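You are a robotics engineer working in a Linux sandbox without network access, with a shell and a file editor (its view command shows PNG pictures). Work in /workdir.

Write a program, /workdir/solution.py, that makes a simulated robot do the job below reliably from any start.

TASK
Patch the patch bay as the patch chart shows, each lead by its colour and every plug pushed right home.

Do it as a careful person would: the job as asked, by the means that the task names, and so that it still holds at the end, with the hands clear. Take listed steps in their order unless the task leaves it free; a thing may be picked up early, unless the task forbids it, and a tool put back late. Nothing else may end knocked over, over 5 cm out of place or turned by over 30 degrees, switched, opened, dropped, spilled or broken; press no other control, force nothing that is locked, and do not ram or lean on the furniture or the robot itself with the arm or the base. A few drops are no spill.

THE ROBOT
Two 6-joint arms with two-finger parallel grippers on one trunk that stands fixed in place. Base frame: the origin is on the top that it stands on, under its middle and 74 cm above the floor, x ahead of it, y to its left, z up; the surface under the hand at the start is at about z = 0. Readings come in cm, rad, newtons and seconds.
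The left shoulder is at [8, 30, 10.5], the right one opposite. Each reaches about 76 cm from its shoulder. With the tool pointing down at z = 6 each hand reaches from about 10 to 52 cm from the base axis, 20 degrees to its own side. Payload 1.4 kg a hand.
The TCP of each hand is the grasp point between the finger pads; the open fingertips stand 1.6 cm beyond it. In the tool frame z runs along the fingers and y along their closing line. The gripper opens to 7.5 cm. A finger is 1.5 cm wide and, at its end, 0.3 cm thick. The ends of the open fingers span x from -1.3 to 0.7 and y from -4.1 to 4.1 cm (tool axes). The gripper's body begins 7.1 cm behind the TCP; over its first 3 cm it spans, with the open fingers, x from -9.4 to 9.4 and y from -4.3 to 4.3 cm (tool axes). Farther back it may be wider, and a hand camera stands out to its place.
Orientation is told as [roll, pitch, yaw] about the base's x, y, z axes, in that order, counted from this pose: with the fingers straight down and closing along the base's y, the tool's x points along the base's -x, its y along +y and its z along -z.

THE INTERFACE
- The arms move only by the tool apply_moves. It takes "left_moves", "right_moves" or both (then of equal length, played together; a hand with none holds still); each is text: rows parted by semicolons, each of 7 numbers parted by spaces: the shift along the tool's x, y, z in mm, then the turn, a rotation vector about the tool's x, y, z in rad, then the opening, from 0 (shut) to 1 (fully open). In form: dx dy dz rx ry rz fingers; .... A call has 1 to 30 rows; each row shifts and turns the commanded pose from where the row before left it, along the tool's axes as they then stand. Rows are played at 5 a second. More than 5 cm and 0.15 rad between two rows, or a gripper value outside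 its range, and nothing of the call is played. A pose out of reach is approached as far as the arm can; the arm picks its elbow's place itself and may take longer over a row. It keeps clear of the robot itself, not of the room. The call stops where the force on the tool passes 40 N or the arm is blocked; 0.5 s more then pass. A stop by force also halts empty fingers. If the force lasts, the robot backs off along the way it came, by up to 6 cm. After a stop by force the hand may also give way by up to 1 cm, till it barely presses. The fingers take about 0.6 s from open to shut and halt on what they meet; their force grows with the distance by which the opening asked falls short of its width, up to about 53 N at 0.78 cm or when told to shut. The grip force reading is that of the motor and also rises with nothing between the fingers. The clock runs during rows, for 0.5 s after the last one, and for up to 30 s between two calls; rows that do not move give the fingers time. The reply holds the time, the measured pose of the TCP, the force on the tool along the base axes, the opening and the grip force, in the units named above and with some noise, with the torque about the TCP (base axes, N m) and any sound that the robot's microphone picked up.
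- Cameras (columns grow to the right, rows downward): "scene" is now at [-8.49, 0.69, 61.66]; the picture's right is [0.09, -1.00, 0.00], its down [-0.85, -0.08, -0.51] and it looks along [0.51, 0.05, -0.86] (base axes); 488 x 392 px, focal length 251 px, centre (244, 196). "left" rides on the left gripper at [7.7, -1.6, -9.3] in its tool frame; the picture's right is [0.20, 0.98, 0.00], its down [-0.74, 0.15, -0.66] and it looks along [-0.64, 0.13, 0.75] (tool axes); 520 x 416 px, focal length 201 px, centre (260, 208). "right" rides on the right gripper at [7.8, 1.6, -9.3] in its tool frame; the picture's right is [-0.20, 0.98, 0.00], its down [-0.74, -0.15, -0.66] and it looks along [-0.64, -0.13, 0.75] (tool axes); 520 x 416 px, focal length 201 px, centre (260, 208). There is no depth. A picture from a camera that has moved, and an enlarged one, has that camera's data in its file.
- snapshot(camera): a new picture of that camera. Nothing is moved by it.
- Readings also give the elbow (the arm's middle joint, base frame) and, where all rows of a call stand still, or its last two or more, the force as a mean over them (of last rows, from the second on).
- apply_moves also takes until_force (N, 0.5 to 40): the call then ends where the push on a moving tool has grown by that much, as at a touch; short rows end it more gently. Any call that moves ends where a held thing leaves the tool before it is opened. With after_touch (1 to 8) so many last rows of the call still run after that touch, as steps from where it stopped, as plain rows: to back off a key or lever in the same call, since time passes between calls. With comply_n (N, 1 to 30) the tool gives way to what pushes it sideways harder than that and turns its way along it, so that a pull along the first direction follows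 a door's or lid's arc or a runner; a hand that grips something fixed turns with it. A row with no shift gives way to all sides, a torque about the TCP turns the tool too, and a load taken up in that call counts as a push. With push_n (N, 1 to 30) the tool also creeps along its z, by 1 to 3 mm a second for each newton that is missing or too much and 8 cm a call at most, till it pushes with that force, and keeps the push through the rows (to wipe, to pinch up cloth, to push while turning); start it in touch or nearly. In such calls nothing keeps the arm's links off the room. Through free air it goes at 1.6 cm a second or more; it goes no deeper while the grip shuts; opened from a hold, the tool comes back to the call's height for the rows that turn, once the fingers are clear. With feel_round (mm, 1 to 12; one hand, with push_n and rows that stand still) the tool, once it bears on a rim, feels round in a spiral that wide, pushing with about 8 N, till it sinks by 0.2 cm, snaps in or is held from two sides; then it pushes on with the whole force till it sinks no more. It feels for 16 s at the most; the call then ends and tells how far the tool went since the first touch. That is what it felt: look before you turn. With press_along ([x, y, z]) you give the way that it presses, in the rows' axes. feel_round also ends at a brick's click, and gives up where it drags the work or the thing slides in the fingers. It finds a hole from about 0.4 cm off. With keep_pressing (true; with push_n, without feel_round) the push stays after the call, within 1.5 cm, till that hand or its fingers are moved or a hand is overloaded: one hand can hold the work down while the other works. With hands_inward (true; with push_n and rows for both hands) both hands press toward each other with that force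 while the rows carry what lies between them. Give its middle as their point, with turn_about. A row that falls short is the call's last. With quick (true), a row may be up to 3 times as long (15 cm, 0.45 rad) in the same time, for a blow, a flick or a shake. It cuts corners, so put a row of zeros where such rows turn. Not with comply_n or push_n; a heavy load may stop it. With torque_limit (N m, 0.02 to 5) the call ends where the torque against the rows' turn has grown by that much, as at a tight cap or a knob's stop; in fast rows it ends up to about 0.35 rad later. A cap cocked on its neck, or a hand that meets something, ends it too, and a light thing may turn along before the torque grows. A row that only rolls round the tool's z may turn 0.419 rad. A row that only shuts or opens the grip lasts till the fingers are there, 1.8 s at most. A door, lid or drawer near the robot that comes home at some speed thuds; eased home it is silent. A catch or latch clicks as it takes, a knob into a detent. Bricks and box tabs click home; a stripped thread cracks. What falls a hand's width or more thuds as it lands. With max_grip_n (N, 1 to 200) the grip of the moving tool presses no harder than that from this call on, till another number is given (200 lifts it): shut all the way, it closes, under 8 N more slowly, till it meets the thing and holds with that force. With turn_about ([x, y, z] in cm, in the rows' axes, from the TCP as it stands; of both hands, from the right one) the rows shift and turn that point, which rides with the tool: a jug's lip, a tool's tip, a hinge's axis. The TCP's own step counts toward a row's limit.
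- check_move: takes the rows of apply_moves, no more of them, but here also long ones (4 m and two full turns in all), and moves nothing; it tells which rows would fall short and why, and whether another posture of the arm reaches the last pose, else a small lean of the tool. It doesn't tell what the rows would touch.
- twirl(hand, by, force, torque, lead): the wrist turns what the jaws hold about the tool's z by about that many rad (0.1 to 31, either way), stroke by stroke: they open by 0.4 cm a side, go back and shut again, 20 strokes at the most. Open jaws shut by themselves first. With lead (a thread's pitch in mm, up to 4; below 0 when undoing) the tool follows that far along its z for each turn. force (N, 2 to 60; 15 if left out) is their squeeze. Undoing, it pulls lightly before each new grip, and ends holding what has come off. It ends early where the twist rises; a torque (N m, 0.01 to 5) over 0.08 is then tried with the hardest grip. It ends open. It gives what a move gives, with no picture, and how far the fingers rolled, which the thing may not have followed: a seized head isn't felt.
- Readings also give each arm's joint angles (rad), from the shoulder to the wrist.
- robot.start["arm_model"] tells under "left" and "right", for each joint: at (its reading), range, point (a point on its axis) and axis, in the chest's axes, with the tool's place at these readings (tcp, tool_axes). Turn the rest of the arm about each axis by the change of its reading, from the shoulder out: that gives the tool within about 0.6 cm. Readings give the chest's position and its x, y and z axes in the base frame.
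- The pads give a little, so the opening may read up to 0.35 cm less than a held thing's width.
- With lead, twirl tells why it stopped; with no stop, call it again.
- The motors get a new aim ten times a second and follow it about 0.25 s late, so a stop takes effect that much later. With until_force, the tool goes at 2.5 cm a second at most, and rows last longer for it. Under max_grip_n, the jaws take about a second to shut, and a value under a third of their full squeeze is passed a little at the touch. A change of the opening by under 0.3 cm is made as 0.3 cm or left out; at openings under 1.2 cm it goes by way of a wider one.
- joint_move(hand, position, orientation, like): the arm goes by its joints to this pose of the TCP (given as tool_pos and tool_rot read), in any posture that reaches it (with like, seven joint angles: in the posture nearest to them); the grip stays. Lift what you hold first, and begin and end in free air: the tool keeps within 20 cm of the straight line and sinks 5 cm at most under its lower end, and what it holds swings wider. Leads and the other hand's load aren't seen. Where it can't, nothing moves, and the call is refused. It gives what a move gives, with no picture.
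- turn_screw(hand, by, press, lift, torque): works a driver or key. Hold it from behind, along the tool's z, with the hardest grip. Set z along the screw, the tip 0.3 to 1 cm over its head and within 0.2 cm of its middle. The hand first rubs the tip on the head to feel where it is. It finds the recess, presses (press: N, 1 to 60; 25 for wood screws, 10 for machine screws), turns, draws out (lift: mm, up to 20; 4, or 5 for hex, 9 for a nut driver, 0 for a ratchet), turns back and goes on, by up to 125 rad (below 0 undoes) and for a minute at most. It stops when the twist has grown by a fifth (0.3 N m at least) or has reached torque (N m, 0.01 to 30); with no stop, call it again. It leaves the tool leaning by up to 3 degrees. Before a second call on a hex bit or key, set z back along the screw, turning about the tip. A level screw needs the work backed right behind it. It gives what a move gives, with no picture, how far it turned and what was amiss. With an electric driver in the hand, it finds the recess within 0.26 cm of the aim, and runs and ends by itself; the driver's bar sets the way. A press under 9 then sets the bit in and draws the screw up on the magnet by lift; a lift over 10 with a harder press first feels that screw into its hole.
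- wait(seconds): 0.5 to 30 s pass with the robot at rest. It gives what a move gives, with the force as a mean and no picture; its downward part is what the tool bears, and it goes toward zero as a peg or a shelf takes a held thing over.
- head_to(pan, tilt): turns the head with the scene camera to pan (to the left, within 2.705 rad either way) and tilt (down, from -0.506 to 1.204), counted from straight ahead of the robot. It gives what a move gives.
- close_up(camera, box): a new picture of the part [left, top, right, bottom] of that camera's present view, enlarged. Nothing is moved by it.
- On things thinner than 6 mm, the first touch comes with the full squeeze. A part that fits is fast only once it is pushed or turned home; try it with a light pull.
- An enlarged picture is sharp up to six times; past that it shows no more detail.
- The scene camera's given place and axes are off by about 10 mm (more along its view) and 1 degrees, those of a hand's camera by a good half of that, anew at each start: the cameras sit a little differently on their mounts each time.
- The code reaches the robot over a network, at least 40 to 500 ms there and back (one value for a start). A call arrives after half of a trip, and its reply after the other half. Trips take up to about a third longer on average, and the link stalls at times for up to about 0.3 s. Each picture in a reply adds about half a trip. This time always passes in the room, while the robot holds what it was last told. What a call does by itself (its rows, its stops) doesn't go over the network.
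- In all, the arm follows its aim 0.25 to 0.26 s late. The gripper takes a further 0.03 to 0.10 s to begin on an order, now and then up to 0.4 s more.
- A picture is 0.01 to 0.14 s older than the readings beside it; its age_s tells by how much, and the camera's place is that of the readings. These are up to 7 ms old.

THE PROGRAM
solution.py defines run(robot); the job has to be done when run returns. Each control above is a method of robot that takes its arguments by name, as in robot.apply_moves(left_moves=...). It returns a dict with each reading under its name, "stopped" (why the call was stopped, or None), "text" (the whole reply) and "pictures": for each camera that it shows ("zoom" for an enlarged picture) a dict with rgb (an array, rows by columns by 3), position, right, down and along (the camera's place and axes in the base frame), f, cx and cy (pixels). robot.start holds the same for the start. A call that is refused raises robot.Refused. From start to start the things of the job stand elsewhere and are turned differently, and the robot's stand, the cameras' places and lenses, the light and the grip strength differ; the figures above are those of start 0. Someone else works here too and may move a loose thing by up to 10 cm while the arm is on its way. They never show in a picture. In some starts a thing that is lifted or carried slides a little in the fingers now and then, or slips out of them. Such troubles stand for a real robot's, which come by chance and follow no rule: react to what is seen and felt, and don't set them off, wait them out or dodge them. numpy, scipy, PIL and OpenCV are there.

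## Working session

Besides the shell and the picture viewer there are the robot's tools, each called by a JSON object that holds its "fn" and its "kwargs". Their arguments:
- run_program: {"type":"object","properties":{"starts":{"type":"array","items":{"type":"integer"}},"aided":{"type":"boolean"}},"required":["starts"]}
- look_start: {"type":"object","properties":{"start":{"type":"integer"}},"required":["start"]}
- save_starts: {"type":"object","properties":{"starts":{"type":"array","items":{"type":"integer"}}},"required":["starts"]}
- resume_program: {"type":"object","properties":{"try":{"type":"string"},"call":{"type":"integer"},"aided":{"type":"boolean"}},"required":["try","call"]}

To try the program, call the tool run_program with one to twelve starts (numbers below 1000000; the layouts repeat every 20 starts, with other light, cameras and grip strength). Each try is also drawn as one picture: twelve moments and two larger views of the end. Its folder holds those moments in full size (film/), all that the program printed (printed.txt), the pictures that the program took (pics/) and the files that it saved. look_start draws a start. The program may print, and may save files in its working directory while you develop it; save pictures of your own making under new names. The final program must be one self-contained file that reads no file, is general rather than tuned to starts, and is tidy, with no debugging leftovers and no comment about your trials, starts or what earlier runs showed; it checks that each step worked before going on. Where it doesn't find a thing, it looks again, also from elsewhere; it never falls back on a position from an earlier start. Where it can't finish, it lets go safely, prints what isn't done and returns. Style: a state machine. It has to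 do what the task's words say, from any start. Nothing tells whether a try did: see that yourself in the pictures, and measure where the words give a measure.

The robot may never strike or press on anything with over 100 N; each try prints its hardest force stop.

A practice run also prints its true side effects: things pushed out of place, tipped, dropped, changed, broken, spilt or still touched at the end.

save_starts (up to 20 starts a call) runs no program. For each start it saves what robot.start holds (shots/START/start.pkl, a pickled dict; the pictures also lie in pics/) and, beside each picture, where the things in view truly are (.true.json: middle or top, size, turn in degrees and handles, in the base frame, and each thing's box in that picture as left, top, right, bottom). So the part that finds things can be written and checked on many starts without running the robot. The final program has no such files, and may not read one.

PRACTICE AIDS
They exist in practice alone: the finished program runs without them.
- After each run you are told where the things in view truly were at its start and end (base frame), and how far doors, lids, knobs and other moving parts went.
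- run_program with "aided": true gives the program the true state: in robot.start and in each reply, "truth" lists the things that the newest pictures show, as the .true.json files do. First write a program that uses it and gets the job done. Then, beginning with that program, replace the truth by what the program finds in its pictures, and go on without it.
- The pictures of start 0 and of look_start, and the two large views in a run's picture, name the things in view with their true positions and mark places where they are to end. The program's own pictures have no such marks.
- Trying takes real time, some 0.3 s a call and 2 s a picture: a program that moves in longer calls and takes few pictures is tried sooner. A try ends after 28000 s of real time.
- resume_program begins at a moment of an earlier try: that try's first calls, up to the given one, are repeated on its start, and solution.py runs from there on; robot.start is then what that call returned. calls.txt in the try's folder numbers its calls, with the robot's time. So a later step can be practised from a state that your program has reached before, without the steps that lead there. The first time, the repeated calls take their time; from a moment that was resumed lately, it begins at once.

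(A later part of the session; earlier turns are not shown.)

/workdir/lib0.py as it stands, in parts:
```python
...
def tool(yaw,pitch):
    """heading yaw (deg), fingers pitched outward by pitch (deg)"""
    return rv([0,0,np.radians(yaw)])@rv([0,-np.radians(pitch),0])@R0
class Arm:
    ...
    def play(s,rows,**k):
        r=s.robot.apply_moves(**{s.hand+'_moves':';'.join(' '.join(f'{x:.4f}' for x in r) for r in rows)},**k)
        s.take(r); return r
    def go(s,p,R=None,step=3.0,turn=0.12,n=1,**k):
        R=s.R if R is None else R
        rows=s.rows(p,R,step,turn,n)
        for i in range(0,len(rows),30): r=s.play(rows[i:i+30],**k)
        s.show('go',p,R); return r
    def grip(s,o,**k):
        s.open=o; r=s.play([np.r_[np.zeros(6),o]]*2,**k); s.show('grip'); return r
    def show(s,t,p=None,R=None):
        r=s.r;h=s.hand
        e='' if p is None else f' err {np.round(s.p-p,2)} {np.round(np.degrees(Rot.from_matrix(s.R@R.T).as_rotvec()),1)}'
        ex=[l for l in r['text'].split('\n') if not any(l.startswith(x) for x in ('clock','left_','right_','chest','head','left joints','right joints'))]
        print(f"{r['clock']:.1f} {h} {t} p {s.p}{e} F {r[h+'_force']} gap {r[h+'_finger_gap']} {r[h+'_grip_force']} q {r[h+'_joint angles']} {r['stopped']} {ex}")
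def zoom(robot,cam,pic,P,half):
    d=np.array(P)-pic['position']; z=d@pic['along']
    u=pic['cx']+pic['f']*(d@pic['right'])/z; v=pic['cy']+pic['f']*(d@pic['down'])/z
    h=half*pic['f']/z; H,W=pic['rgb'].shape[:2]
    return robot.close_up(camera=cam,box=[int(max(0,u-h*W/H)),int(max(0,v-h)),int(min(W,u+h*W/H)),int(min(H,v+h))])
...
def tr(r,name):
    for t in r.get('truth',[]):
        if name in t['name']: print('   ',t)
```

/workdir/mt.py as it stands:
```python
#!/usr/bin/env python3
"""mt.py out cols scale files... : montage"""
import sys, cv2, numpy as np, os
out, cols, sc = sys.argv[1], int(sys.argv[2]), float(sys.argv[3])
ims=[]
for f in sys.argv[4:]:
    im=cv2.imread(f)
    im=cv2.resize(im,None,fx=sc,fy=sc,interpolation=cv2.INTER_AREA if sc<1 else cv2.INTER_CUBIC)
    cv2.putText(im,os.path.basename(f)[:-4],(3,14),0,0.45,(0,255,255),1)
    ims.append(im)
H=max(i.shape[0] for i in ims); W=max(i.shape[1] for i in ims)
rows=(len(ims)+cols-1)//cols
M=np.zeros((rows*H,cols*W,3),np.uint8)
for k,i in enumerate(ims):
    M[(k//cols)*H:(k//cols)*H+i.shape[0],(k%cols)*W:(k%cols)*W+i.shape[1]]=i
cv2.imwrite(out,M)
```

View /workdir/v/a.png

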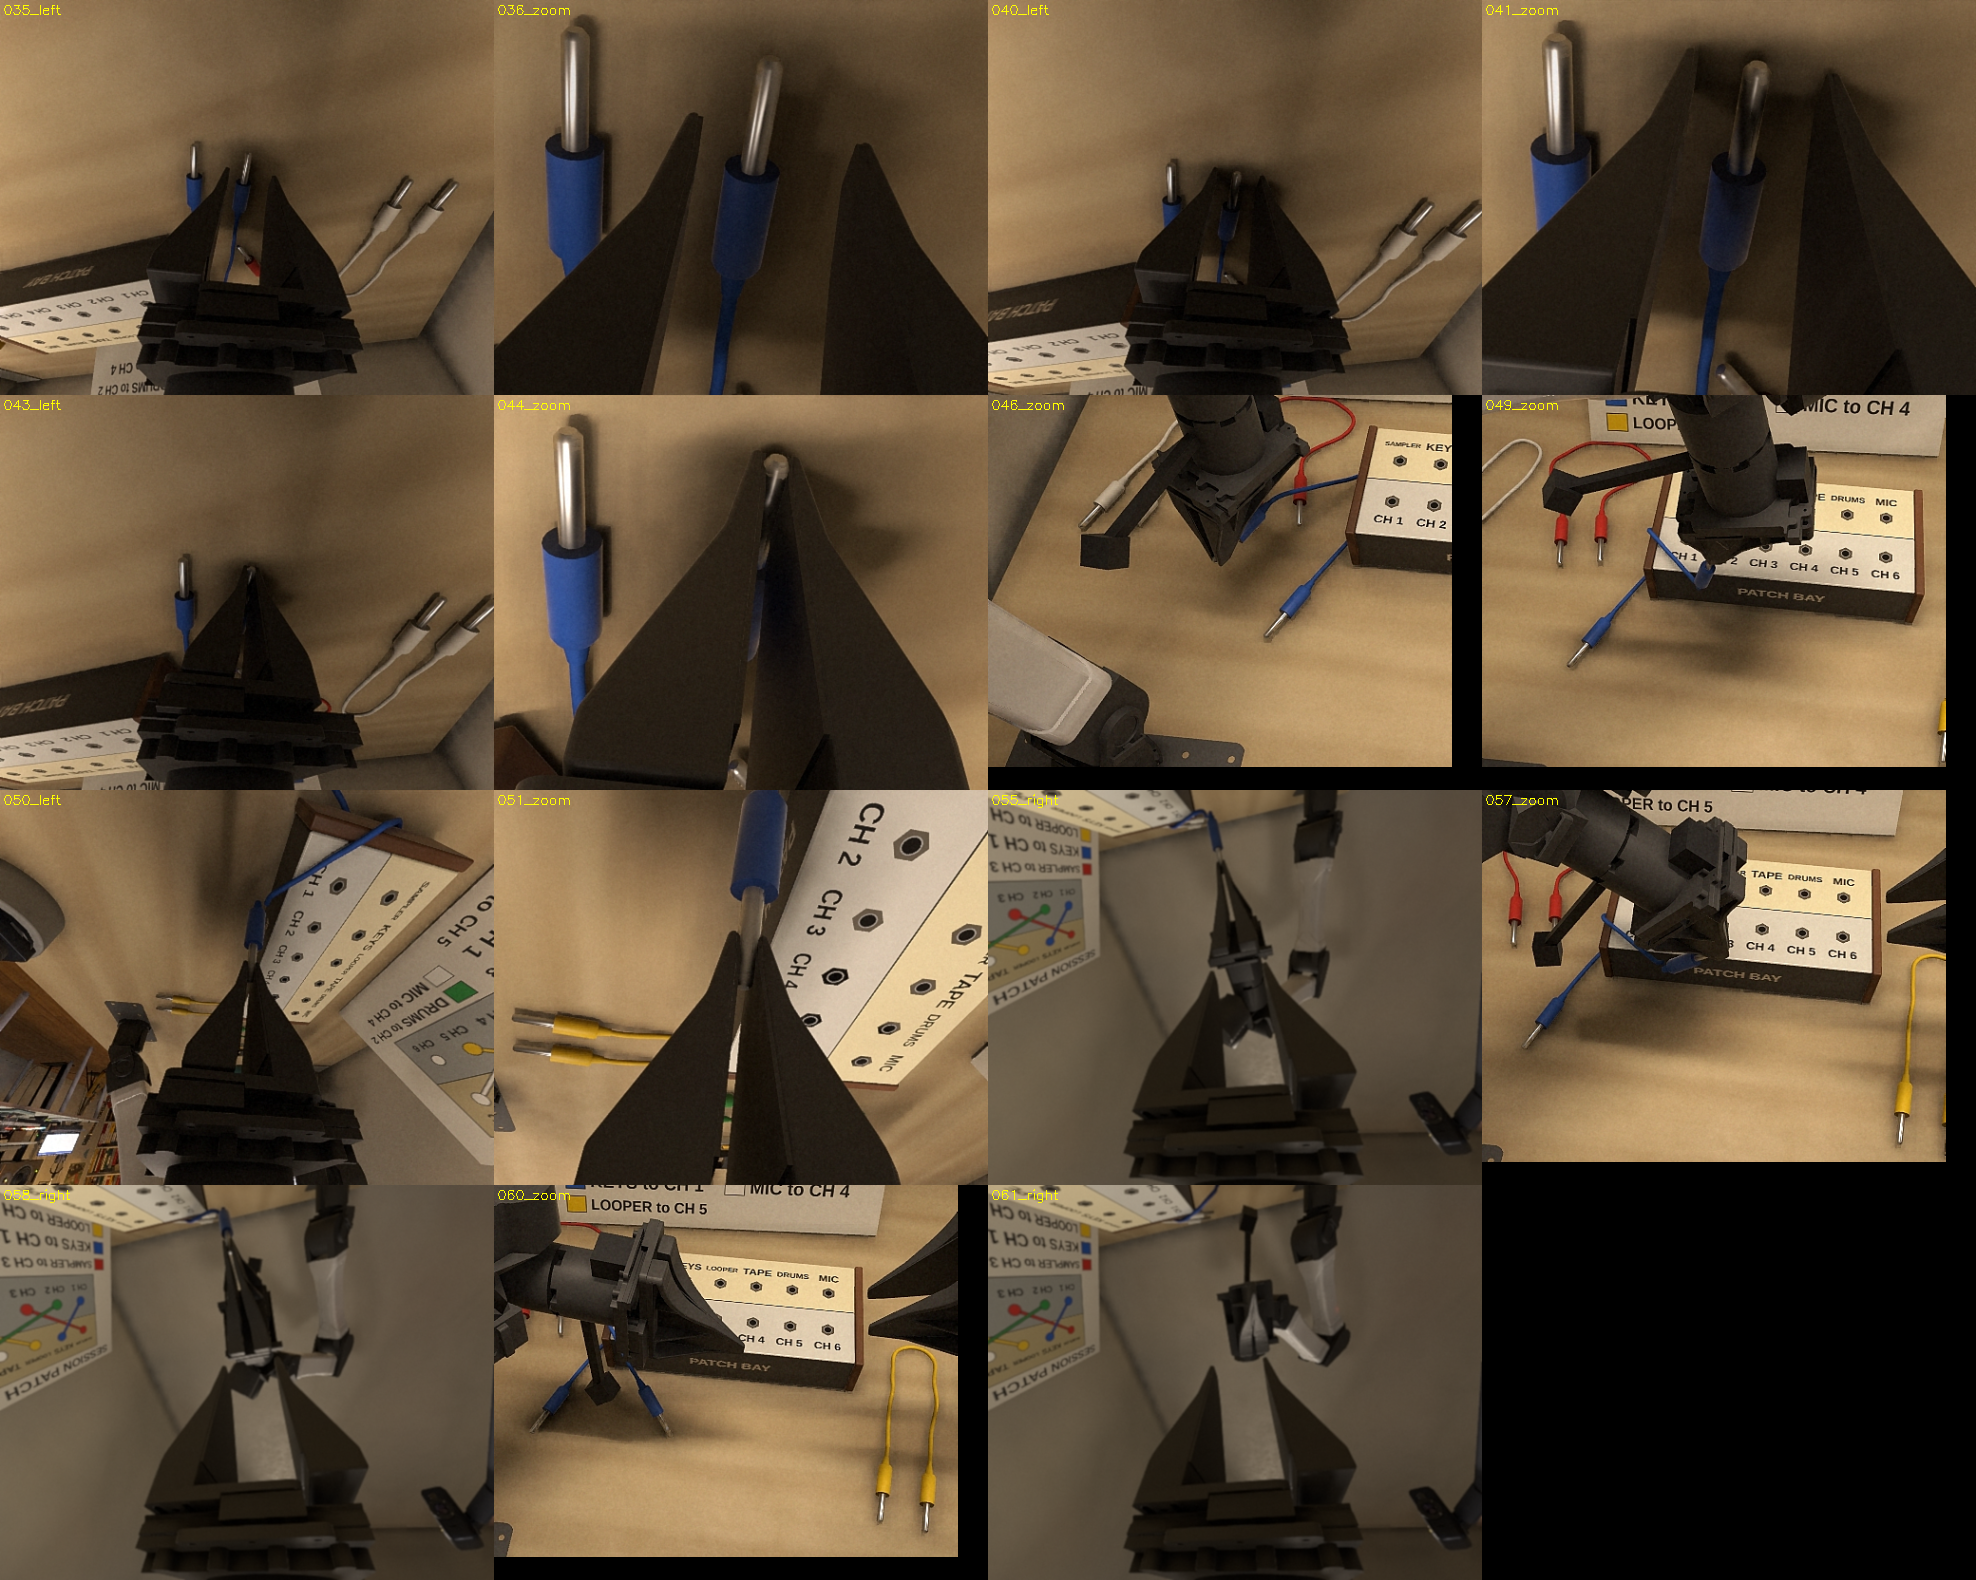

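```bash
cd /workdir; cat > t.py <<'E'
def run(robot):
    L=Arm(robot,'left'); Rr=Arm(robot,'right'); sc=robot.start['pictures']['scene']
    zoom(robot,'left',robot.start['pictures']['left'],[37,13.5,0],5)
    L.go([30,26,15],tool(-30,20))
    L.go([30,18,13],tool(-55,45))
    r=robot.snapshot(camera='left'); tr(r,'')
    zoom(robot,'left',r['pictures']['left'],[35,13.5,0],6)
    L.go([35,13,13],tool(-80,55))
    r=robot.snapshot(camera='left'); tr(r,'bay')
    L.go([35,15,9],tool(-80,70))
    r=robot.snapshot(camera='left'); tr(r,'bay')
    zoom(robot,'left',r['pictures']['left'],[37,13.5,0],4)
    zoom(robot,'left',r['pictures']['left'],[31,13.5,0],4)
    L.go([30,15,16],tool(-60,50))
    L.go([25,5,16],tool(-30,50))
    L.go([26,5,9],tool(-15,70))
    r=robot.snapshot(camera='left'); tr(r,'bay')
    zoom(robot,'left',r['pictures']['left'],[28,10,0],4)
    for i in range(1): 
        r=robot.close_up(camera='scene',box=[220,130,260,160]); tr(r,'')
E
cat lib0.py t.py > solution.py
```

```text
(no output)
```

{"fn": "run_program", "kwargs": {"starts": [0], "aided": true}}

```text
start 0: the program ran to its end; ended at 13 s after 17 calls; force stops 0; side effects: none; picture: runs/007_start0/film.png
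truly, at the start (base frame, cm): red lead middle [45.4, 23.0, 0.3]; red plug middle [35.0, 24.9, 0.7], turned -80.0 degrees; red plug middle [35.7, 20.6, 0.7], turned -80.0 degrees; blue lead middle [33.9, 16.0, 0.3]; blue plug middle [24.6, 23.0, 0.7], turned -116.0 degrees; blue plug middle [22.7, 19.1, 0.7], turned -116.0 degrees; yellow lead middle [27.5, -20.2, 0.3]; yellow plug middle [16.5, -16.4, 0.7], turned -98.0 degrees; yellow plug middle [15.9, -20.7, 0.7], turned -98.0 degrees; green lead middle [40.2, -30.8, 0.3]; green plug middle [29.1, -27.3, 0.7], turned -97.0 degrees; green plug middle [28.6, -31.6, 0.7], turned -97.0 degrees; white lead middle [43.0, 34.5, 0.3]; white plug middle [33.2, 40.7, 0.7], turned -111.0 degrees; white plug middle [31.6, 36.6, 0.7], turned -111.0 degrees; tailpiece middle [43.1, -39.0, 0.7], turned -90.0 degrees
truly, at the end (base frame, cm): red lead middle [45.4, 23.0, 0.3]; red plug middle [35.0, 24.9, 0.7], turned -80.0 degrees; red plug middle [35.7, 20.6, 0.7], turned -80.0 degrees; blue lead middle [33.9, 16.0, 0.3]; yellow lead middle [27.5, -20.2, 0.3]; yellow plug middle [16.5, -16.4, 0.7], turned -98.0 degrees; yellow plug middle [15.9, -20.7, 0.7], turned -98.0 degrees; green lead middle [40.2, -30.8, 0.3]; green plug middle [29.1, -27.3, 0.7], turned -97.0 degrees; green plug middle [28.6, -31.6, 0.7], turned -97.0 degrees; white lead middle [43.0, 34.5, 0.3]; white plug middle [33.2, 40.7, 0.7], turned -111.0 degrees; white plug middle [31.6, 36.6, 0.7], turned -111.0 degrees; patch bay middle [34.7, 0.1, 3.0], turned -91.0 degrees; tailpiece middle [43.1, -39.0, 0.7], turned -90.0 degrees; guitar bridge middle [30.5, -39.0, 0.7], turned -90.0 degrees
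0.4 0. ] F [0.3, -1.5, 3.3] gap 7.5 0.0 q [1.279, -0.298, 0.0, 2.608, -0.12, 2.492, 0.513] None []
    {'name': 'patch bay', 'centre': [34.7, 0.1, 3.0], 'size': [27.6, 13.4, 5.9], 'yaw': -91.0, 'tilt': 0, 'foot_top_z': [0.0, 5.9]}
    {'name': 'red lead', 'centre': [45.4, 23.0, 0.3], 'corners': [[39.1, 21.2, 0.7], [47.5, 17.0, 0.2], [49.9, 25.1, 0.2], [44.4, 28.5, 0.2]], 'top_z': 0.7}
    {'name': 'red plug', 'centre': [35.0, 24.9, 0.7], 'size': [1.4, 1.4, 7.2], 'yaw': -80.0, 'tilt': 90, 'foot_top_z': [0.0, 1.4]}
    {'name': 'red plug', 'centre': [35.7, 20.6, 0.7], 'size': [1.4, 1.4, 7.2], 'yaw': -80.0, 'tilt': 90, 'foot_top_z': [0.0, 1.4]}
    {'name': 'blue lead', 'centre': [33.9, 16.0, 0.3], 'corners': [[25.7, 17.6, 0.7], [38.7, 11.6, 0.2], [40.5, 14.4, 0.2], [27.6, 21.5, 0.7]], 'top_z': 0.7}
    {'name': 'blue plug', 'centre': [24.6, 23.0, 0.7], 'size': [1.4, 1.4, 7.2], 'yaw': -116.0, 'tilt': 90, 'foot_top_z': [0.0, 1.4]}
    {'name': 'blue plug', 'centre': [22.7, 19.1, 0.7], 'size': [1.4, 1.4, 7.2], 'yaw': -116.0, 'tilt': 90, 'foot_top_z': [0.0, 1.4]}
    {'name': 'yellow lead', 'centre': [27.5, -20.2, 0.3], 'corners': [[19.3, -21.2, 0.7], [33.9, -22.6, 0.2], [34.1, -19.1, 0.2], [19.9, -16.9, 0.7]], 'top_z': 0.7}
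    {'name': 'yellow plug', 'centre': [16.5, -16.4, 0.7], 'size': [1.4, 1.4, 7.2], 'yaw': -98.0, 'tilt': 90, 'foot_top_z': [0.0, 1.4]}
    {'name': 'yellow plug', 'centre': [15.9, -20.7, 0.7], 'size': [1.4, 1.4, 7.2], 'yaw': -98.0, 'tilt': 90, 'foot_top_z': [0.0, 1.4]}
    {'name': 'green lead', 'centre': [40.2, -30.8, 0.3], 'corners': [[32.0, -32.0, 0.7], [46.1, -33.2, 0.2], [46.6, -29.7, 0.2], [32.5, -27.7, 0.7]], 'top_z': 0.7}
    {'name': 'green plug', 'centre': [29.1, -27.3, 0.7], 'size': [1.4, 1.4, 7.2], 'yaw': -97.0, 'tilt': 90, 'foot_top_z': [0.0, 1.4]}
    {'name': 'green plug', 'centre': [28.6, -31.6, 0.7], 'size': [1.4, 1.4, 7.2], 'yaw': -97.0, 'tilt': 90, 'foot_top_z': [0.0, 1.4]}
    {'name': 'white lead', 'centre': [43.0, 34.5, 0.3], 'corners': [[34.8, 35.4, 0.7], [48.1, 30.7, 0.2], [49.4, 34.0, 0.2], [36.3, 39.5, 0.7]], 'top_z': 0.7}
    {'name': 'white plug', 'centre': [33.2, 40.7, 0.7], 'size': [1.4, 1.4, 7.2], 'yaw': -111.0, 'tilt': 90, 'foot_top_z': [0.0, 1.4]}
    {'name': 'white plug', 'centre': [31.6, 36.6, 0.7], 'size': [1.4, 1.4, 7.2], 'yaw': -111.0, 'tilt': 90, 'foot_top_z': [0.0, 1.4]}
    {'name': 'patch bay', 'centre': [34.7, 0.1, 3.0], 'size': [27.6, 13.4, 5.9], 'yaw': -91.0, 'tilt': 0, 'foot_top_z': [0.0, 5.9]}
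```

```bash
cd /workdir; ./mt.py v/a.png 3 1.15 $(ls runs/007_start0/pics/*.png | tail -n +4 | head -9)
```

```text
(no output)
```

View /workdir/v/a.png

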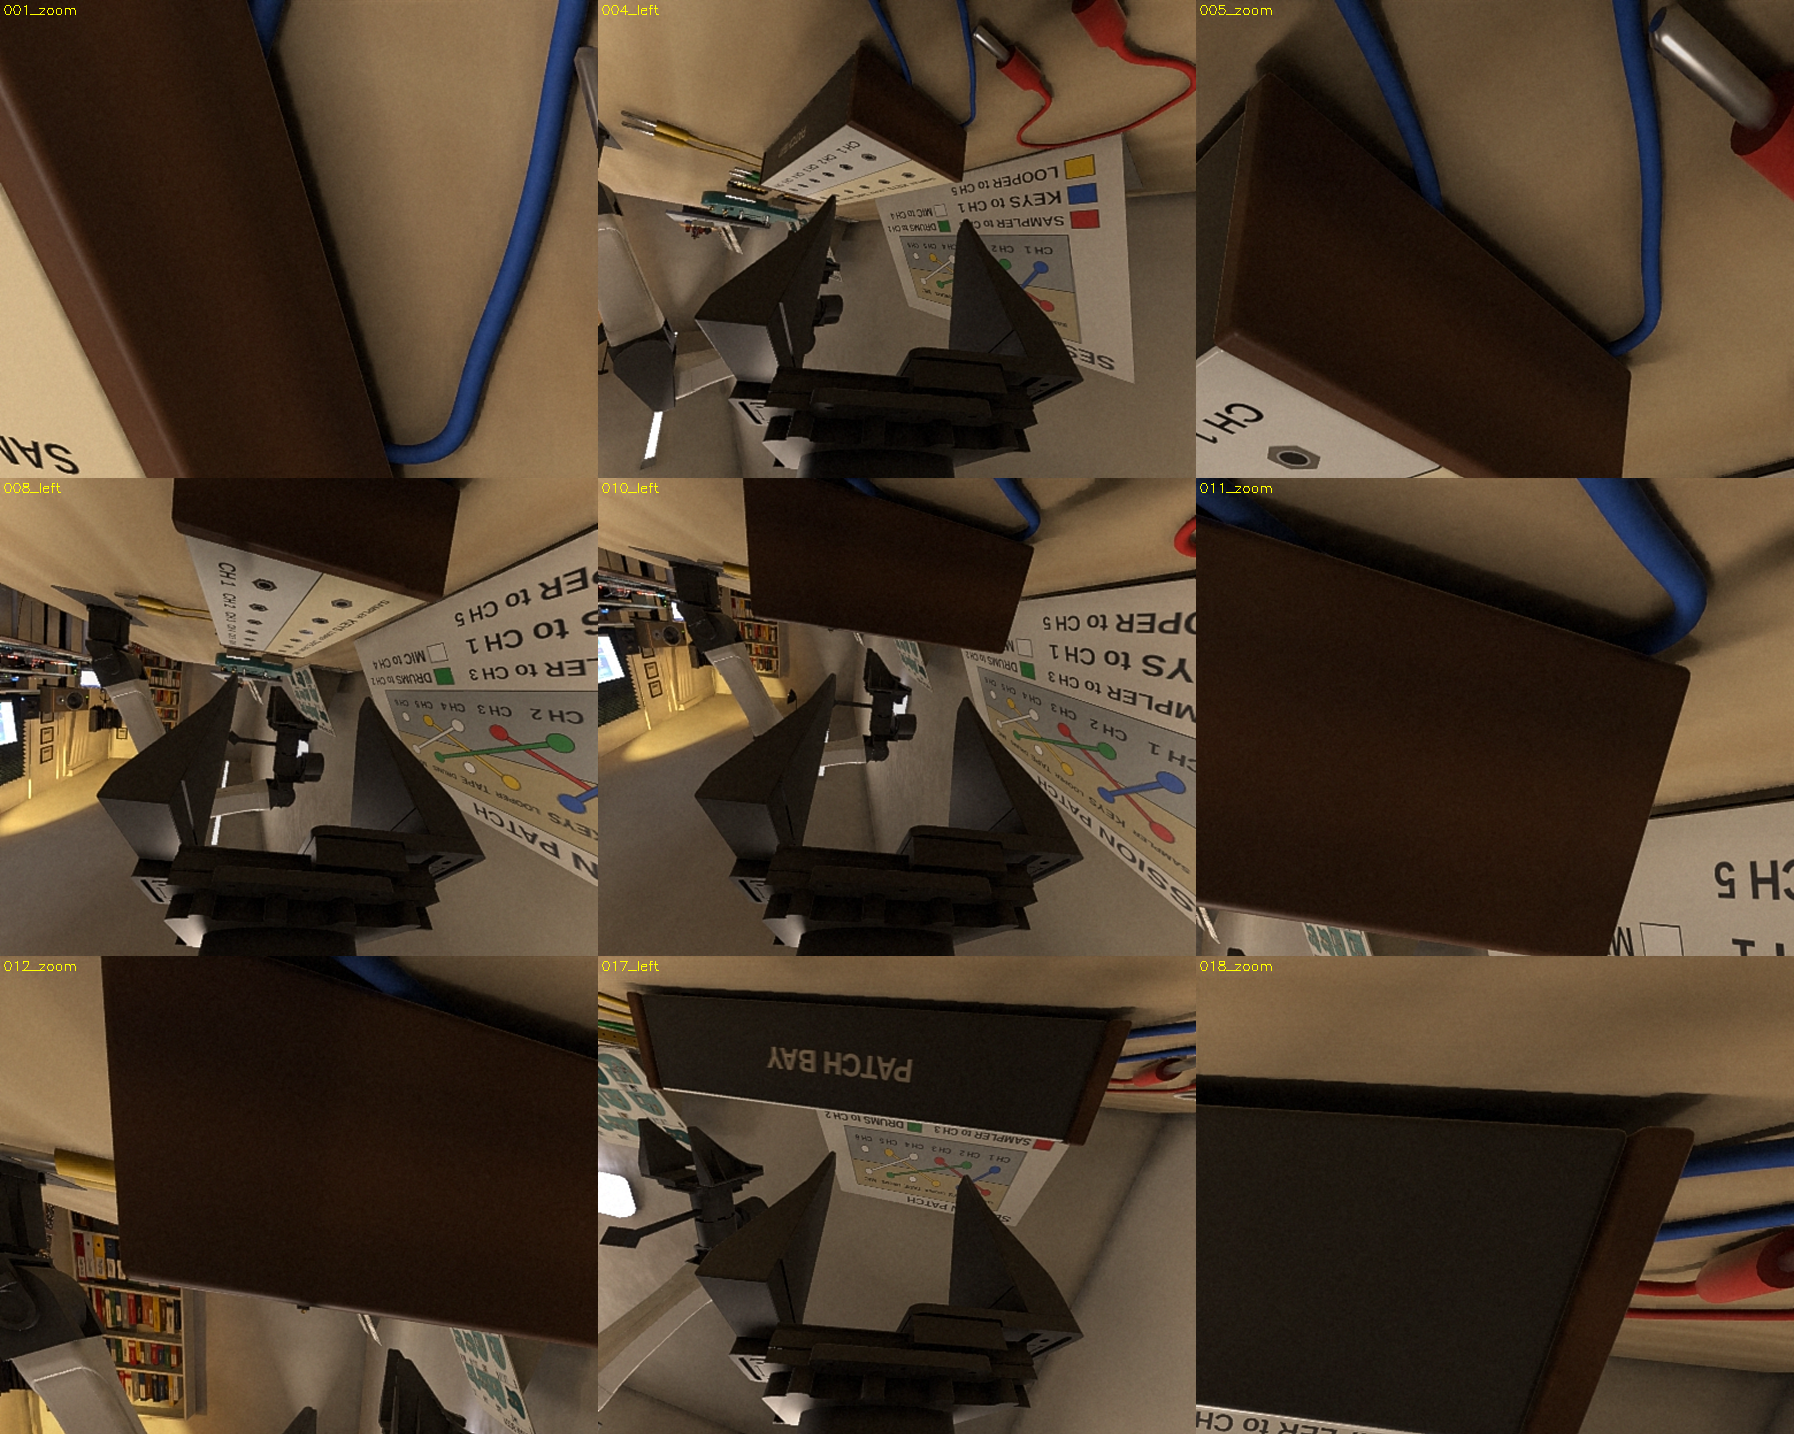

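```bash
cd /workdir; cat > pic.py <<'E'
import json, numpy as np, cv2
def load(path):
    path=path[:-4] if path.endswith('.png') else path
    d=json.load(open(path+'.json'))
    for k in('position','right','down','along'): d[k]=np.array(d[k],float)
    d['rgb']=cv2.imread(path+'.png')[:,:,::-1].copy(); return d
def ray(p,u,v): return p['right']*(u-p['cx'])/p['f']+p['down']*(v-p['cy'])/p['f']+p['along']
def onz(p,u,v,z):
    r=ray(p,u,v); return p['position']+r*(z-p['position'][2])/r[2]
def proj(p,P):
    d=np.asarray(P,float)-p['position']; z=d@p['along']
    return np.stack([p['cx']+p['f']*(d@p['right'])/z,p['cy']+p['f']*(d@p['down'])/z],-1)
E
python3 - <<'E'
from pic import *
np.set_printoptions(precision=2,suppress=True)
p=load('runs/003_start0/pics/001_zoom')
g=cv2.GaussianBlur(p['rgb'].mean(2).astype(np.float32),(0,0),1.5)
pts=np.array([[136,163],[199,168],[263,174],[327,179],[391,185],[456,191],[123,226],[189,232],[255,238],[321,244],[388,250],[455,256]])/1.2
P=[]
for u,v in pts:
    u,v=int(u),int(v); w=np.clip(60-g[v-7:v+8,u-7:u+8],0,None); yy,xx=np.mgrid[-7:8,-7:8]
    P.append(onz(p,u+(w*xx).sum()/w.sum()+.5,v+(w*yy).sum()/w.sum()+.5,5.7))
P=np.array(P); print(P); print(np.linalg.norm(np.diff(P,axis=0),axis=1), np.linalg.norm(P[:6]-P[6:],axis=1),P.mean(0))
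for u,v in np.array([[89,108],[517,145],[521,319],[51,275],[100,115],[503,148],[505,317],[66,276]])/1.2: print(onz(p,u,v,5.8))
cv2.imwrite('v/a.png',cv2.resize(p['rgb'][:,:,::-1],None,fx=3,fy=3,interpolation=cv2.INTER_CUBIC))
E
cat > t.py <<'E'
def pull(robot,L,dirn,n,step=1.0):
    for i in range(n):
        L.play([np.r_[L.R.T@np.array(dirn)*step*5,0,0,0,L.open]]*2+[np.r_[np.zeros(6),L.open]]*2); L.show('pull')
        r=robot.close_up(camera='scene',box=[140,110,260,215])
        for t in r['truth']:
            if 'blue' in t['name'] or 'bay' in t['name']: print('     ',t['name'],t['centre'],t.get('corners',t.get('yaw')))
def run(robot):
    L=Arm(robot,'left'); Rr=Arm(robot,'right'); sc=robot.start['pictures']['scene']
    L.open=0.4
    yaw=154; d=np.array([np.cos(np.radians(yaw)),np.sin(np.radians(yaw)),0])
    c=np.array([24.6,23.0,0.7]); pin=c-1.0*d
    R=tool(yaw+180,-10)
    g=pin-1.0*R[:,2]+0.6*R[:,0]
    L.go(g+[0,0,10],R)
    L.go(g+[0,0,3.5],R); L.go(g+[0,0,3.5],R)
    L.go(g+[0,0,1],R,step=1)
    L.go(g+[0,0,-1],R,step=0.3,until_force=6)
    L.grip(0)
    L.go(L.p+[0,0,1],R)
    pull(robot,L,[-0.2,1,0],14)
E
cat lib0.py t.py > solution.py
```

```text
[[ 41.3   10.76   5.7 ]
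 [ 41.21   6.6    5.7 ]
 [ 41.11   2.43   5.7 ]
 [ 41.01  -1.74   5.7 ]
 [ 40.92  -5.91   5.7 ]
 [ 40.82 -10.07   5.7 ]
 [ 35.99  10.85   5.7 ]
 [ 35.89   6.7    5.7 ]
 [ 35.8    2.54   5.7 ]
 [ 35.71  -1.62   5.7 ]
 [ 35.62  -5.79   5.7 ]
 [ 35.52  -9.94   5.7 ]]
[ 4.17  4.17  4.18  4.16  4.16 21.47  4.15  4.16  4.17  4.16  4.15] [5.32 5.31 5.31 5.3  5.31 5.3 ] [38.41  0.4   5.7 ]
[45.79 14.54  5.8 ]
[ 45.03 -14.09   5.8 ]
[ 31.06 -13.73   5.8 ]
[31.75 14.77  5.8 ]
[45.22 13.71  5.8 ]
[ 44.68 -13.16   5.8 ]
[ 31.12 -12.78   5.8 ]
[31.75 13.84  5.8 ]
```

{"fn": "run_program", "kwargs": {"starts": [0], "aided": true}}

```text
start 0: the program ran to its end; ended at 32 s after 35 calls; force stops 0; side effects: pb blue a is still touched; picture: runs/008_start0/film.png
truly, at the start (base frame, cm): red lead middle [45.4, 23.0, 0.3]; red plug middle [35.0, 24.9, 0.7], turned -80.0 degrees; red plug middle [35.7, 20.6, 0.7], turned -80.0 degrees; blue lead middle [33.9, 16.0, 0.3]; blue plug middle [24.6, 23.0, 0.7], turned -116.0 degrees; blue plug middle [22.7, 19.1, 0.7], turned -116.0 degrees; yellow lead middle [27.5, -20.2, 0.3]; yellow plug middle [16.5, -16.4, 0.7], turned -98.0 degrees; yellow plug middle [15.9, -20.7, 0.7], turned -98.0 degrees; green lead middle [40.2, -30.8, 0.3]; green plug middle [29.1, -27.3, 0.7], turned -97.0 degrees; green plug middle [28.6, -31.6, 0.7], turned -97.0 degrees; white lead middle [43.0, 34.5, 0.3]; white plug middle [33.2, 40.7, 0.7], turned -111.0 degrees; white plug middle [31.6, 36.6, 0.7], turned -111.0 degrees; tailpiece middle [43.1, -39.0, 0.7], turned -90.0 degrees
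truly, at the end (base frame, cm): red lead middle [45.4, 23.0, 0.4]; red plug middle [35.0, 24.9, 0.7], turned -80.0 degrees; red plug middle [35.7, 20.5, 0.8], turned -81.0 degrees; blue lead middle [30.9, 21.1, 1.0]; blue plug middle [23.6, 35.7, 1.7], turned -119.0 degrees; blue plug middle [22.6, 19.0, 0.7], turned -116.0 degrees; yellow lead middle [27.5, -20.2, 0.3]; yellow plug middle [16.5, -16.4, 0.7], turned -98.0 degrees; yellow plug middle [15.9, -20.7, 0.7], turned -98.0 degrees; green lead middle [40.2, -30.8, 0.3]; green plug middle [29.1, -27.3, 0.7], turned -97.0 degrees; green plug middle [28.6, -31.6, 0.7], turned -97.0 degrees; white lead middle [43.0, 34.5, 0.3]; white plug middle [33.2, 40.7, 0.7], turned -111.0 degrees; white plug middle [31.6, 36.6, 0.7], turned -111.0 degrees; tailpiece middle [43.1, -39.0, 0.7], turned -90.0 degrees
52, 0.054, 0.0, 2.206, 0.983, 1.595, -0.3] None []
      blue lead [33.0, 17.5, 0.7] [[25.7, 17.5, 0.7], [37.0, 11.6, 0.2], [38.7, 12.6, 0.2], [28.2, 27.1, 1.6]]
      blue plug [25.2, 28.9, 1.4] -119.0
      blue plug [22.6, 19.0, 0.7] -116.0
22.2 left pull p [25.43 29.72  2.5 ] F [6.0, -4.8, 0.1] gap 1.27 53.3 q [0.112, 0.04, 0.0, 2.217, 0.981, 1.595, -0.34] None []
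      blue lead [32.8, 18.0, 0.8] [[25.7, 17.5, 0.7], [36.4, 11.7, 0.2], [38.2, 12.7, 0.2], [28.1, 28.1, 1.7]]
      blue plug [25.0, 29.9, 1.5] -119.0
      blue plug [22.6, 19.0, 0.7] -116.0
23.8 left pull p [25.27 30.7   2.47] F [4.9, -5.4, -0.5] gap 1.27 53.0 q [0.07, 0.031, 0.0, 2.229, 0.979, 1.595, -0.384] None []
      blue lead [32.5, 18.4, 0.8] [[27.9, 29.1, 1.6], [36.0, 11.9, 0.2], [37.7, 12.8, 0.2], [27.9, 29.1, 1.6]]
      blue plug [24.9, 30.9, 1.4] -119.0
      blue plug [22.6, 19.0, 0.7] -116.0
25.4 left pull p [25.01 31.69  2.51] F [5.8, -4.4, -0.2] gap 1.27 53.1 q [0.03, 0.017, 0.0, 2.239, 0.979, 1.597, -0.424] None []
      blue lead [32.2, 18.9, 0.8] [[27.7, 30.0, 1.7], [36.0, 12.0, 0.2], [37.2, 12.9, 0.2], [27.7, 30.0, 1.7]]
      blue plug [24.6, 31.8, 1.5] -119.0
      blue plug [22.6, 19.0, 0.7] -116.0
27.1 left pull p [24.83 32.62  2.57] F [5.7, -5.2, -0.1] gap 1.27 53.2 q [-0.01, 0.007, 0.0, 2.248, 0.979, 1.599, -0.464] None []
      blue lead [31.9, 19.4, 0.8] [[27.5, 31.0, 1.7], [35.5, 12.2, 0.2], [36.7, 13.0, 0.2], [27.5, 31.0, 1.7]]
      blue plug [24.5, 32.8, 1.5] -119.0
      blue plug [22.6, 19.0, 0.7] -116.0
28.7 left pull p [24.68 33.6   2.66] F [6.3, -5.4, -0.9] gap 1.27 52.9 q [-0.054, 0.0, 0.0, 2.251, 0.981, 1.599, -0.508] None []
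      blue lead [31.7, 19.9, 0.9] [[27.4, 31.9, 1.8], [34.5, 12.7, 0.2], [36.3, 13.2, 0.2], [27.4, 31.9, 1.8]]
      blue plug [24.3, 33.7, 1.6] -119.0
      blue plug [22.6, 19.0, 0.7] -116.0
30.4 left pull p [24.38 34.62  2.65] F [5.8, -5.9, -1.4] gap 1.27 52.9 q [-0.098, -0.005, 0.0, 2.257, 0.983, 1.6, -0.552] None []
      blue lead [31.3, 20.5, 0.9] [[27.1, 32.9, 1.8], [34.1, 12.9, 0.2], [35.8, 13.5, 0.2], [27.1, 32.9, 1.8]]
      blue plug [24.0, 34.7, 1.6] -119.0
      blue plug [22.6, 19.0, 0.7] -116.0
32.0 left pull p [24.02 35.59  2.78] F [4.7, -4.9, -0.8] gap 1.27 52.8 q [-0.143, -0.01, 0.0, 2.257, 0.993, 1.602, -0.597] None []
      blue lead [30.9, 21.1, 1.0] [[26.7, 33.9, 1.9], [34.1, 12.9, 0.2], [35.0, 13.3, 0.2], [26.7, 33.9, 1.9]]
      blue plug [23.6, 35.7, 1.7] -119.0
      blue plug [22.6, 19.0, 0.7] -116.0
```

View /workdir/v/a.png

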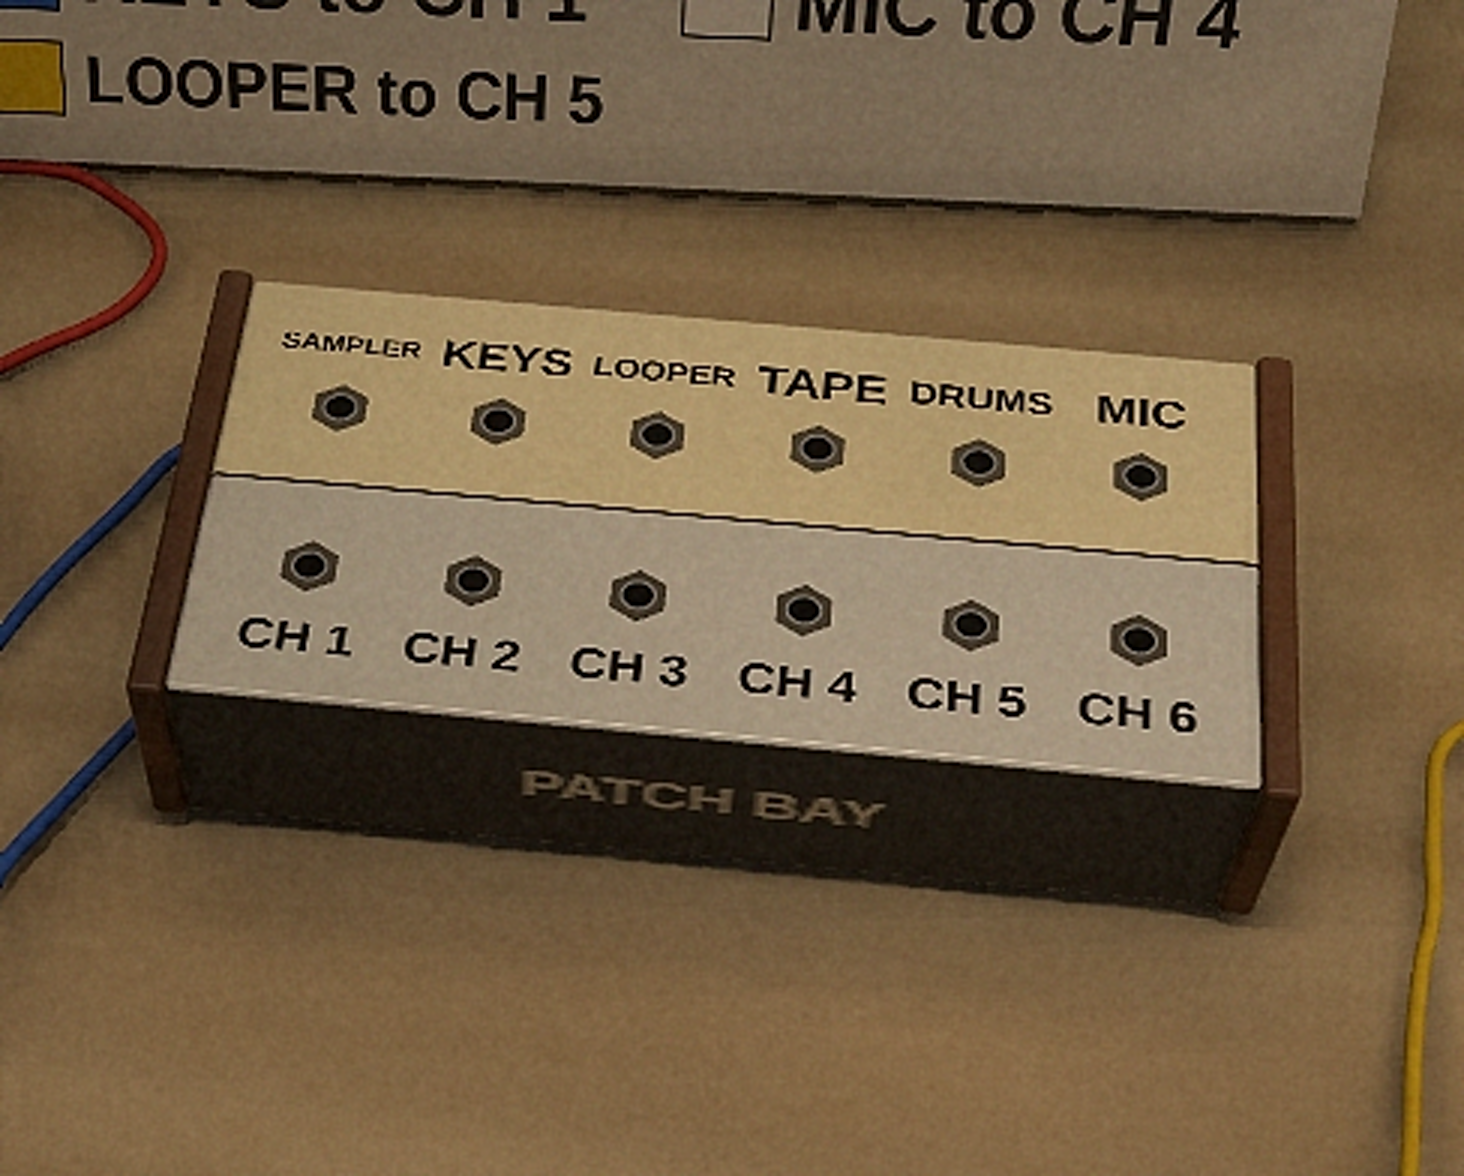

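```bash
cd /workdir; cat >> lib0.py <<'E'
def get(r,name):
    return [t for t in r.get('truth',[]) if name in t['name']]
def snap(robot,A):
    r=robot.snapshot(camera=A.hand); return r['pictures'][A.hand],r
def near(r,name,p):
    return min((np.array(t['centre']) for t in get(r,name)),key=lambda c:np.linalg.norm(c-p))
E
cat > t.py <<'E'
def hole(row,col):
    a=np.radians(-1.2); ex=np.array([np.cos(a),np.sin(a),0]); ey=np.array([-ex[1],ex[0],0])
    return np.array([34.7,0.1,5.8])+ex*(2.5 if row==0 else -2.5)+ey*(10-4*col)
def one(robot,A,B,c,yaw,H,name,sg):
    sc=robot.start['pictures']['scene']
    A.open=0.4
    d=np.array([np.cos(np.radians(yaw)),np.sin(np.radians(yaw)),0])
    pin=np.array(c)+2.1*d
    R=tool(yaw+180,0)
    g=pin-1.0*R[:,2]+0.6*R[:,0]
    A.go(g+[0,0,9],R)
    A.go(g+[0,0,3.5],R); A.go(g+[0,0,1],R,step=1)
    A.go(g+[0,0,-1],R,step=0.3,until_force=6)
    A.grip(0)
    A.go(g+[0,0,9],R,step=2)
    RA=tool(90*sg,25); A.go([23,-2*sg,14],RA,step=2)
    r=zoom(robot,'scene',sc,A.p,16); c=near(r,name+' plug',A.p); tr(r,name)
    p=A.R[:,0]; print('plug in A',A.R.T@(c-A.p))
    th=np.radians(30); y=-A.R[:,1]
    z=np.cos(th)*p-np.sin(th)*np.cross(y,p); RB=np.c_[np.cross(y,z),y,z]
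    gB=c-1.3*p
    B.open=0.45
    B.go([26,16*sg,22],tool(-50*sg,60))
    B.go(gB-3*RB[:,0]-3*RB[:,2],RB); B.go(gB-3*RB[:,0]-3*RB[:,2],RB)
    pic,r=snap(robot,B); zoom(robot,B.hand,pic,c,5)
    B.go(gB-2*RB[:,0],RB); B.go(gB,RB,step=0.7); B.go(gB,RB,step=0.7)
    pic,r=snap(robot,B); zoom(robot,B.hand,pic,c,5)
    zoom(robot,'scene',sc,A.p+[3,0,0],12)
    B.grip(0); A.grip(0.35)
    A.go(A.p-6*A.R[:,2]+3*A.R[:,0]); A.go([30,-25*sg,22],tool(10*sg,40))
    pic,r=snap(robot,B); zoom(robot,B.hand,pic,c,5)
    c=near(r,name+' plug',B.p); print('plug in B',B.R.T@(c-B.p))
    R=tool(-45*sg,30)
    B.go(H+[0,0,9],R,step=2); B.go(H+[0,0,7],R)
    for i in range(3):
        pic,r=snap(robot,B); c=near(r,name+' plug',B.p); tr(r,name+' plug')
        B.go(B.p+H+[0,0,4.4]-c,R)
    pic,r=snap(robot,B); zoom(robot,B.hand,pic,H+[0,0,1.5],4); tr(r,name+' plug')
    zoom(robot,'scene',sc,H+[3,0,2],16)
    r=B.play([np.r_[np.zeros(6),0]]*2,push_n=20,feel_round=5,press_along=list(B.R.T@[0,0,-1.])); B.show('push')
    pic,r=snap(robot,B); zoom(robot,B.hand,pic,H+[0,0,1.5],4); tr(r,name+' plug')
    B.grip(0.3)
    B.go(B.p+[0,0,8]-2*B.R[:,2]); B.go([30,25*sg,22],tool(-10*sg,40))
    r=zoom(robot,'scene',sc,[36,-8*sg,3],22); tr(r,name)
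    return r
def run(robot):
    t0=time.time()
    L=Arm(robot,'left'); Rr=Arm(robot,'right'); sc=robot.start['pictures']['scene']
    r=one(robot,Rr,L,[29.1,-27.3,0.7],173,hole(0,4),'green',1)
    print(time.time()-t0)
E
cat lib0.py t.py > solution.py
```

```text
(no output)
```

{"fn": "run_program", "kwargs": {"starts": [0], "aided": true}}

```text
start 0: the program ran to its end; ended at 63 s after 43 calls; force stops 0; side effects: none; picture: runs/009_start0/film.png
truly, at the start (base frame, cm): red lead middle [45.4, 23.0, 0.3]; red plug middle [35.0, 24.9, 0.7], turned -80.0 degrees; red plug middle [35.7, 20.6, 0.7], turned -80.0 degrees; blue lead middle [33.9, 16.0, 0.3]; blue plug middle [24.6, 23.0, 0.7], turned -116.0 degrees; blue plug middle [22.7, 19.1, 0.7], turned -116.0 degrees; yellow lead middle [27.5, -20.2, 0.3]; yellow plug middle [16.5, -16.4, 0.7], turned -98.0 degrees; yellow plug middle [15.9, -20.7, 0.7], turned -98.0 degrees; green lead middle [40.2, -30.8, 0.3]; green plug middle [29.1, -27.3, 0.7], turned -97.0 degrees; green plug middle [28.6, -31.6, 0.7], turned -97.0 degrees; white lead middle [43.0, 34.5, 0.3]; white plug middle [33.2, 40.7, 0.7], turned -111.0 degrees; white plug middle [31.6, 36.6, 0.7], turned -111.0 degrees; tailpiece middle [43.1, -39.0, 0.7], turned -90.0 degrees
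truly, at the end (base frame, cm): red lead middle [45.4, 23.0, 0.3]; red plug middle [35.0, 24.9, 0.7], turned -80.0 degrees; red plug middle [35.7, 20.6, 0.7], turned -80.0 degrees; blue lead middle [33.9, 16.0, 0.3]; blue plug middle [24.6, 23.0, 0.7], turned -116.0 degrees; blue plug middle [22.7, 19.1, 0.7], turned -116.0 degrees; yellow lead middle [27.5, -20.1, 0.3]; yellow plug middle [16.5, -16.4, 0.7], turned -98.0 degrees; yellow plug middle [15.9, -20.7, 0.7], turned -98.0 degrees; green lead middle [30.9, -5.2, 9.7]; green plug middle [37.0, -6.0, 8.5], turned 113.0 degrees; green plug middle [31.6, -16.6, 2.5], turned 65.0 degrees; white lead middle [43.0, 34.5, 0.3]; white plug middle [33.2, 40.7, 0.7], turned -111.0 degrees; white plug middle [31.6, 36.6, 0.7], turned -111.0 degrees; guitar bridge middle [30.5, -39.0, 0.7], turned -90.0 degrees
ne []
    {'name': 'green plug', 'centre': [37.0, -5.9, 9.5], 'size': [1.4, 1.4, 7.2], 'yaw': 48.0, 'tilt': 2, 'foot_top_z': [5.9, 13.2]}
    {'name': 'green plug', 'centre': [31.0, -16.5, 2.5], 'size': [1.4, 1.4, 7.2], 'yaw': 61.0, 'tilt': 48, 'foot_top_z': [-0.5, 5.6]}
36.6 left go p [36.72 -6.01 11.  ] err [-0.1   0.05 -0.6 ] [0.7 0.4 0. ] F [0.0, 0.9, 1.1] gap 1.24 53.0 q [0.874, 0.48, 0.0, 1.323, 0.827, 1.618, 0.077] None []
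    {'name': 'green plug', 'centre': [37.0, -5.9, 9.6], 'size': [1.4, 1.4, 7.2], 'yaw': 48.0, 'tilt': 3, 'foot_top_z': [6.0, 13.2]}
    {'name': 'green plug', 'centre': [30.9, -16.5, 2.5], 'size': [1.4, 1.4, 7.2], 'yaw': 60.0, 'tilt': 48, 'foot_top_z': [-0.5, 5.6]}
37.6 left go p [36.76 -6.08 11.52] err [-0.03 -0.02 -0.08] [ 0.1 -0.1  0.1] F [-3.1, 5.6, 0.2] gap 1.26 52.6 q [0.874, 0.473, 0.0, 1.318, 0.831, 1.62, 0.079] None []
    {'name': 'green plug', 'centre': [37.1, -6.0, 10.2], 'size': [1.4, 1.4, 7.2], 'yaw': 48.0, 'tilt': 3, 'foot_top_z': [6.5, 13.8]}
    {'name': 'green plug', 'centre': [30.9, -16.5, 2.5], 'size': [1.4, 1.4, 7.2], 'yaw': 60.0, 'tilt': 48, 'foot_top_z': [-0.5, 5.6]}
56.9 left push p [36.65 -6.32 10.54] F [0.1, -0.1, 11.0] gap 1.24 52.8 q [0.892, 0.429, 0.0, 1.438, 0.7, 1.656, 0.082] None ['the left tool went since the first touch: [-0.1, -0.08, -0.02]']
    {'name': 'green plug', 'centre': [37.1, -6.2, 9.4], 'size': [1.4, 1.4, 7.2], 'yaw': 49.0, 'tilt': 5, 'foot_top_z': [5.7, 13.1]}
    {'name': 'green plug', 'centre': [30.9, -16.5, 2.5], 'size': [1.4, 1.4, 7.2], 'yaw': 56.0, 'tilt': 48, 'foot_top_z': [-0.5, 5.6]}
58.3 left grip p [36.67 -6.52  8.79] F [1.0, -0.8, 3.4] gap 2.25 0.1 q [0.892, 0.456, 0.0, 1.463, 0.667, 1.649, 0.086] None []
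59.8 left go p [36.11 -5.79 17.  ] err [ 0.23  0.01 -1.48] [ 0.6  0.8 -0. ] F [-3.9, 6.4, -4.9] gap 2.25 0.0 q [0.888, 0.454, 0.0, 1.131, 1.016, 1.644, 0.084] None []
62.6 left go p [30.17 24.59 22.32] err [ 0.17 -0.41  0.32] [-0.8 -0.4  0.3] F [2.6, -3.7, 4.0] gap 2.25 0.0 q [0.232, -0.504, 0.0, 1.915, 1.025, 1.602, 0.054] None []
    {'name': 'green lead', 'centre': [30.9, -5.2, 9.7], 'corners': [[26.8, -0.9, 10.7], [31.7, -14.0, 4.8], [36.9, -6.0, 12.4], [27.0, -0.4, 9.3]], 'top_z': 14.4}
    {'name': 'green plug', 'centre': [37.0, -6.0, 8.5], 'size': [1.4, 1.4, 7.2], 'yaw': 113.0, 'tilt': 1, 'foot_top_z': [4.9, 12.1]}
    {'name': 'green plug', 'centre': [31.6, -16.6, 2.5], 'size': [1.4, 1.4, 7.2], 'yaw': 65.0, 'tilt': 48, 'foot_top_z': [-0.5, 5.6]}
108.00641679763794
```

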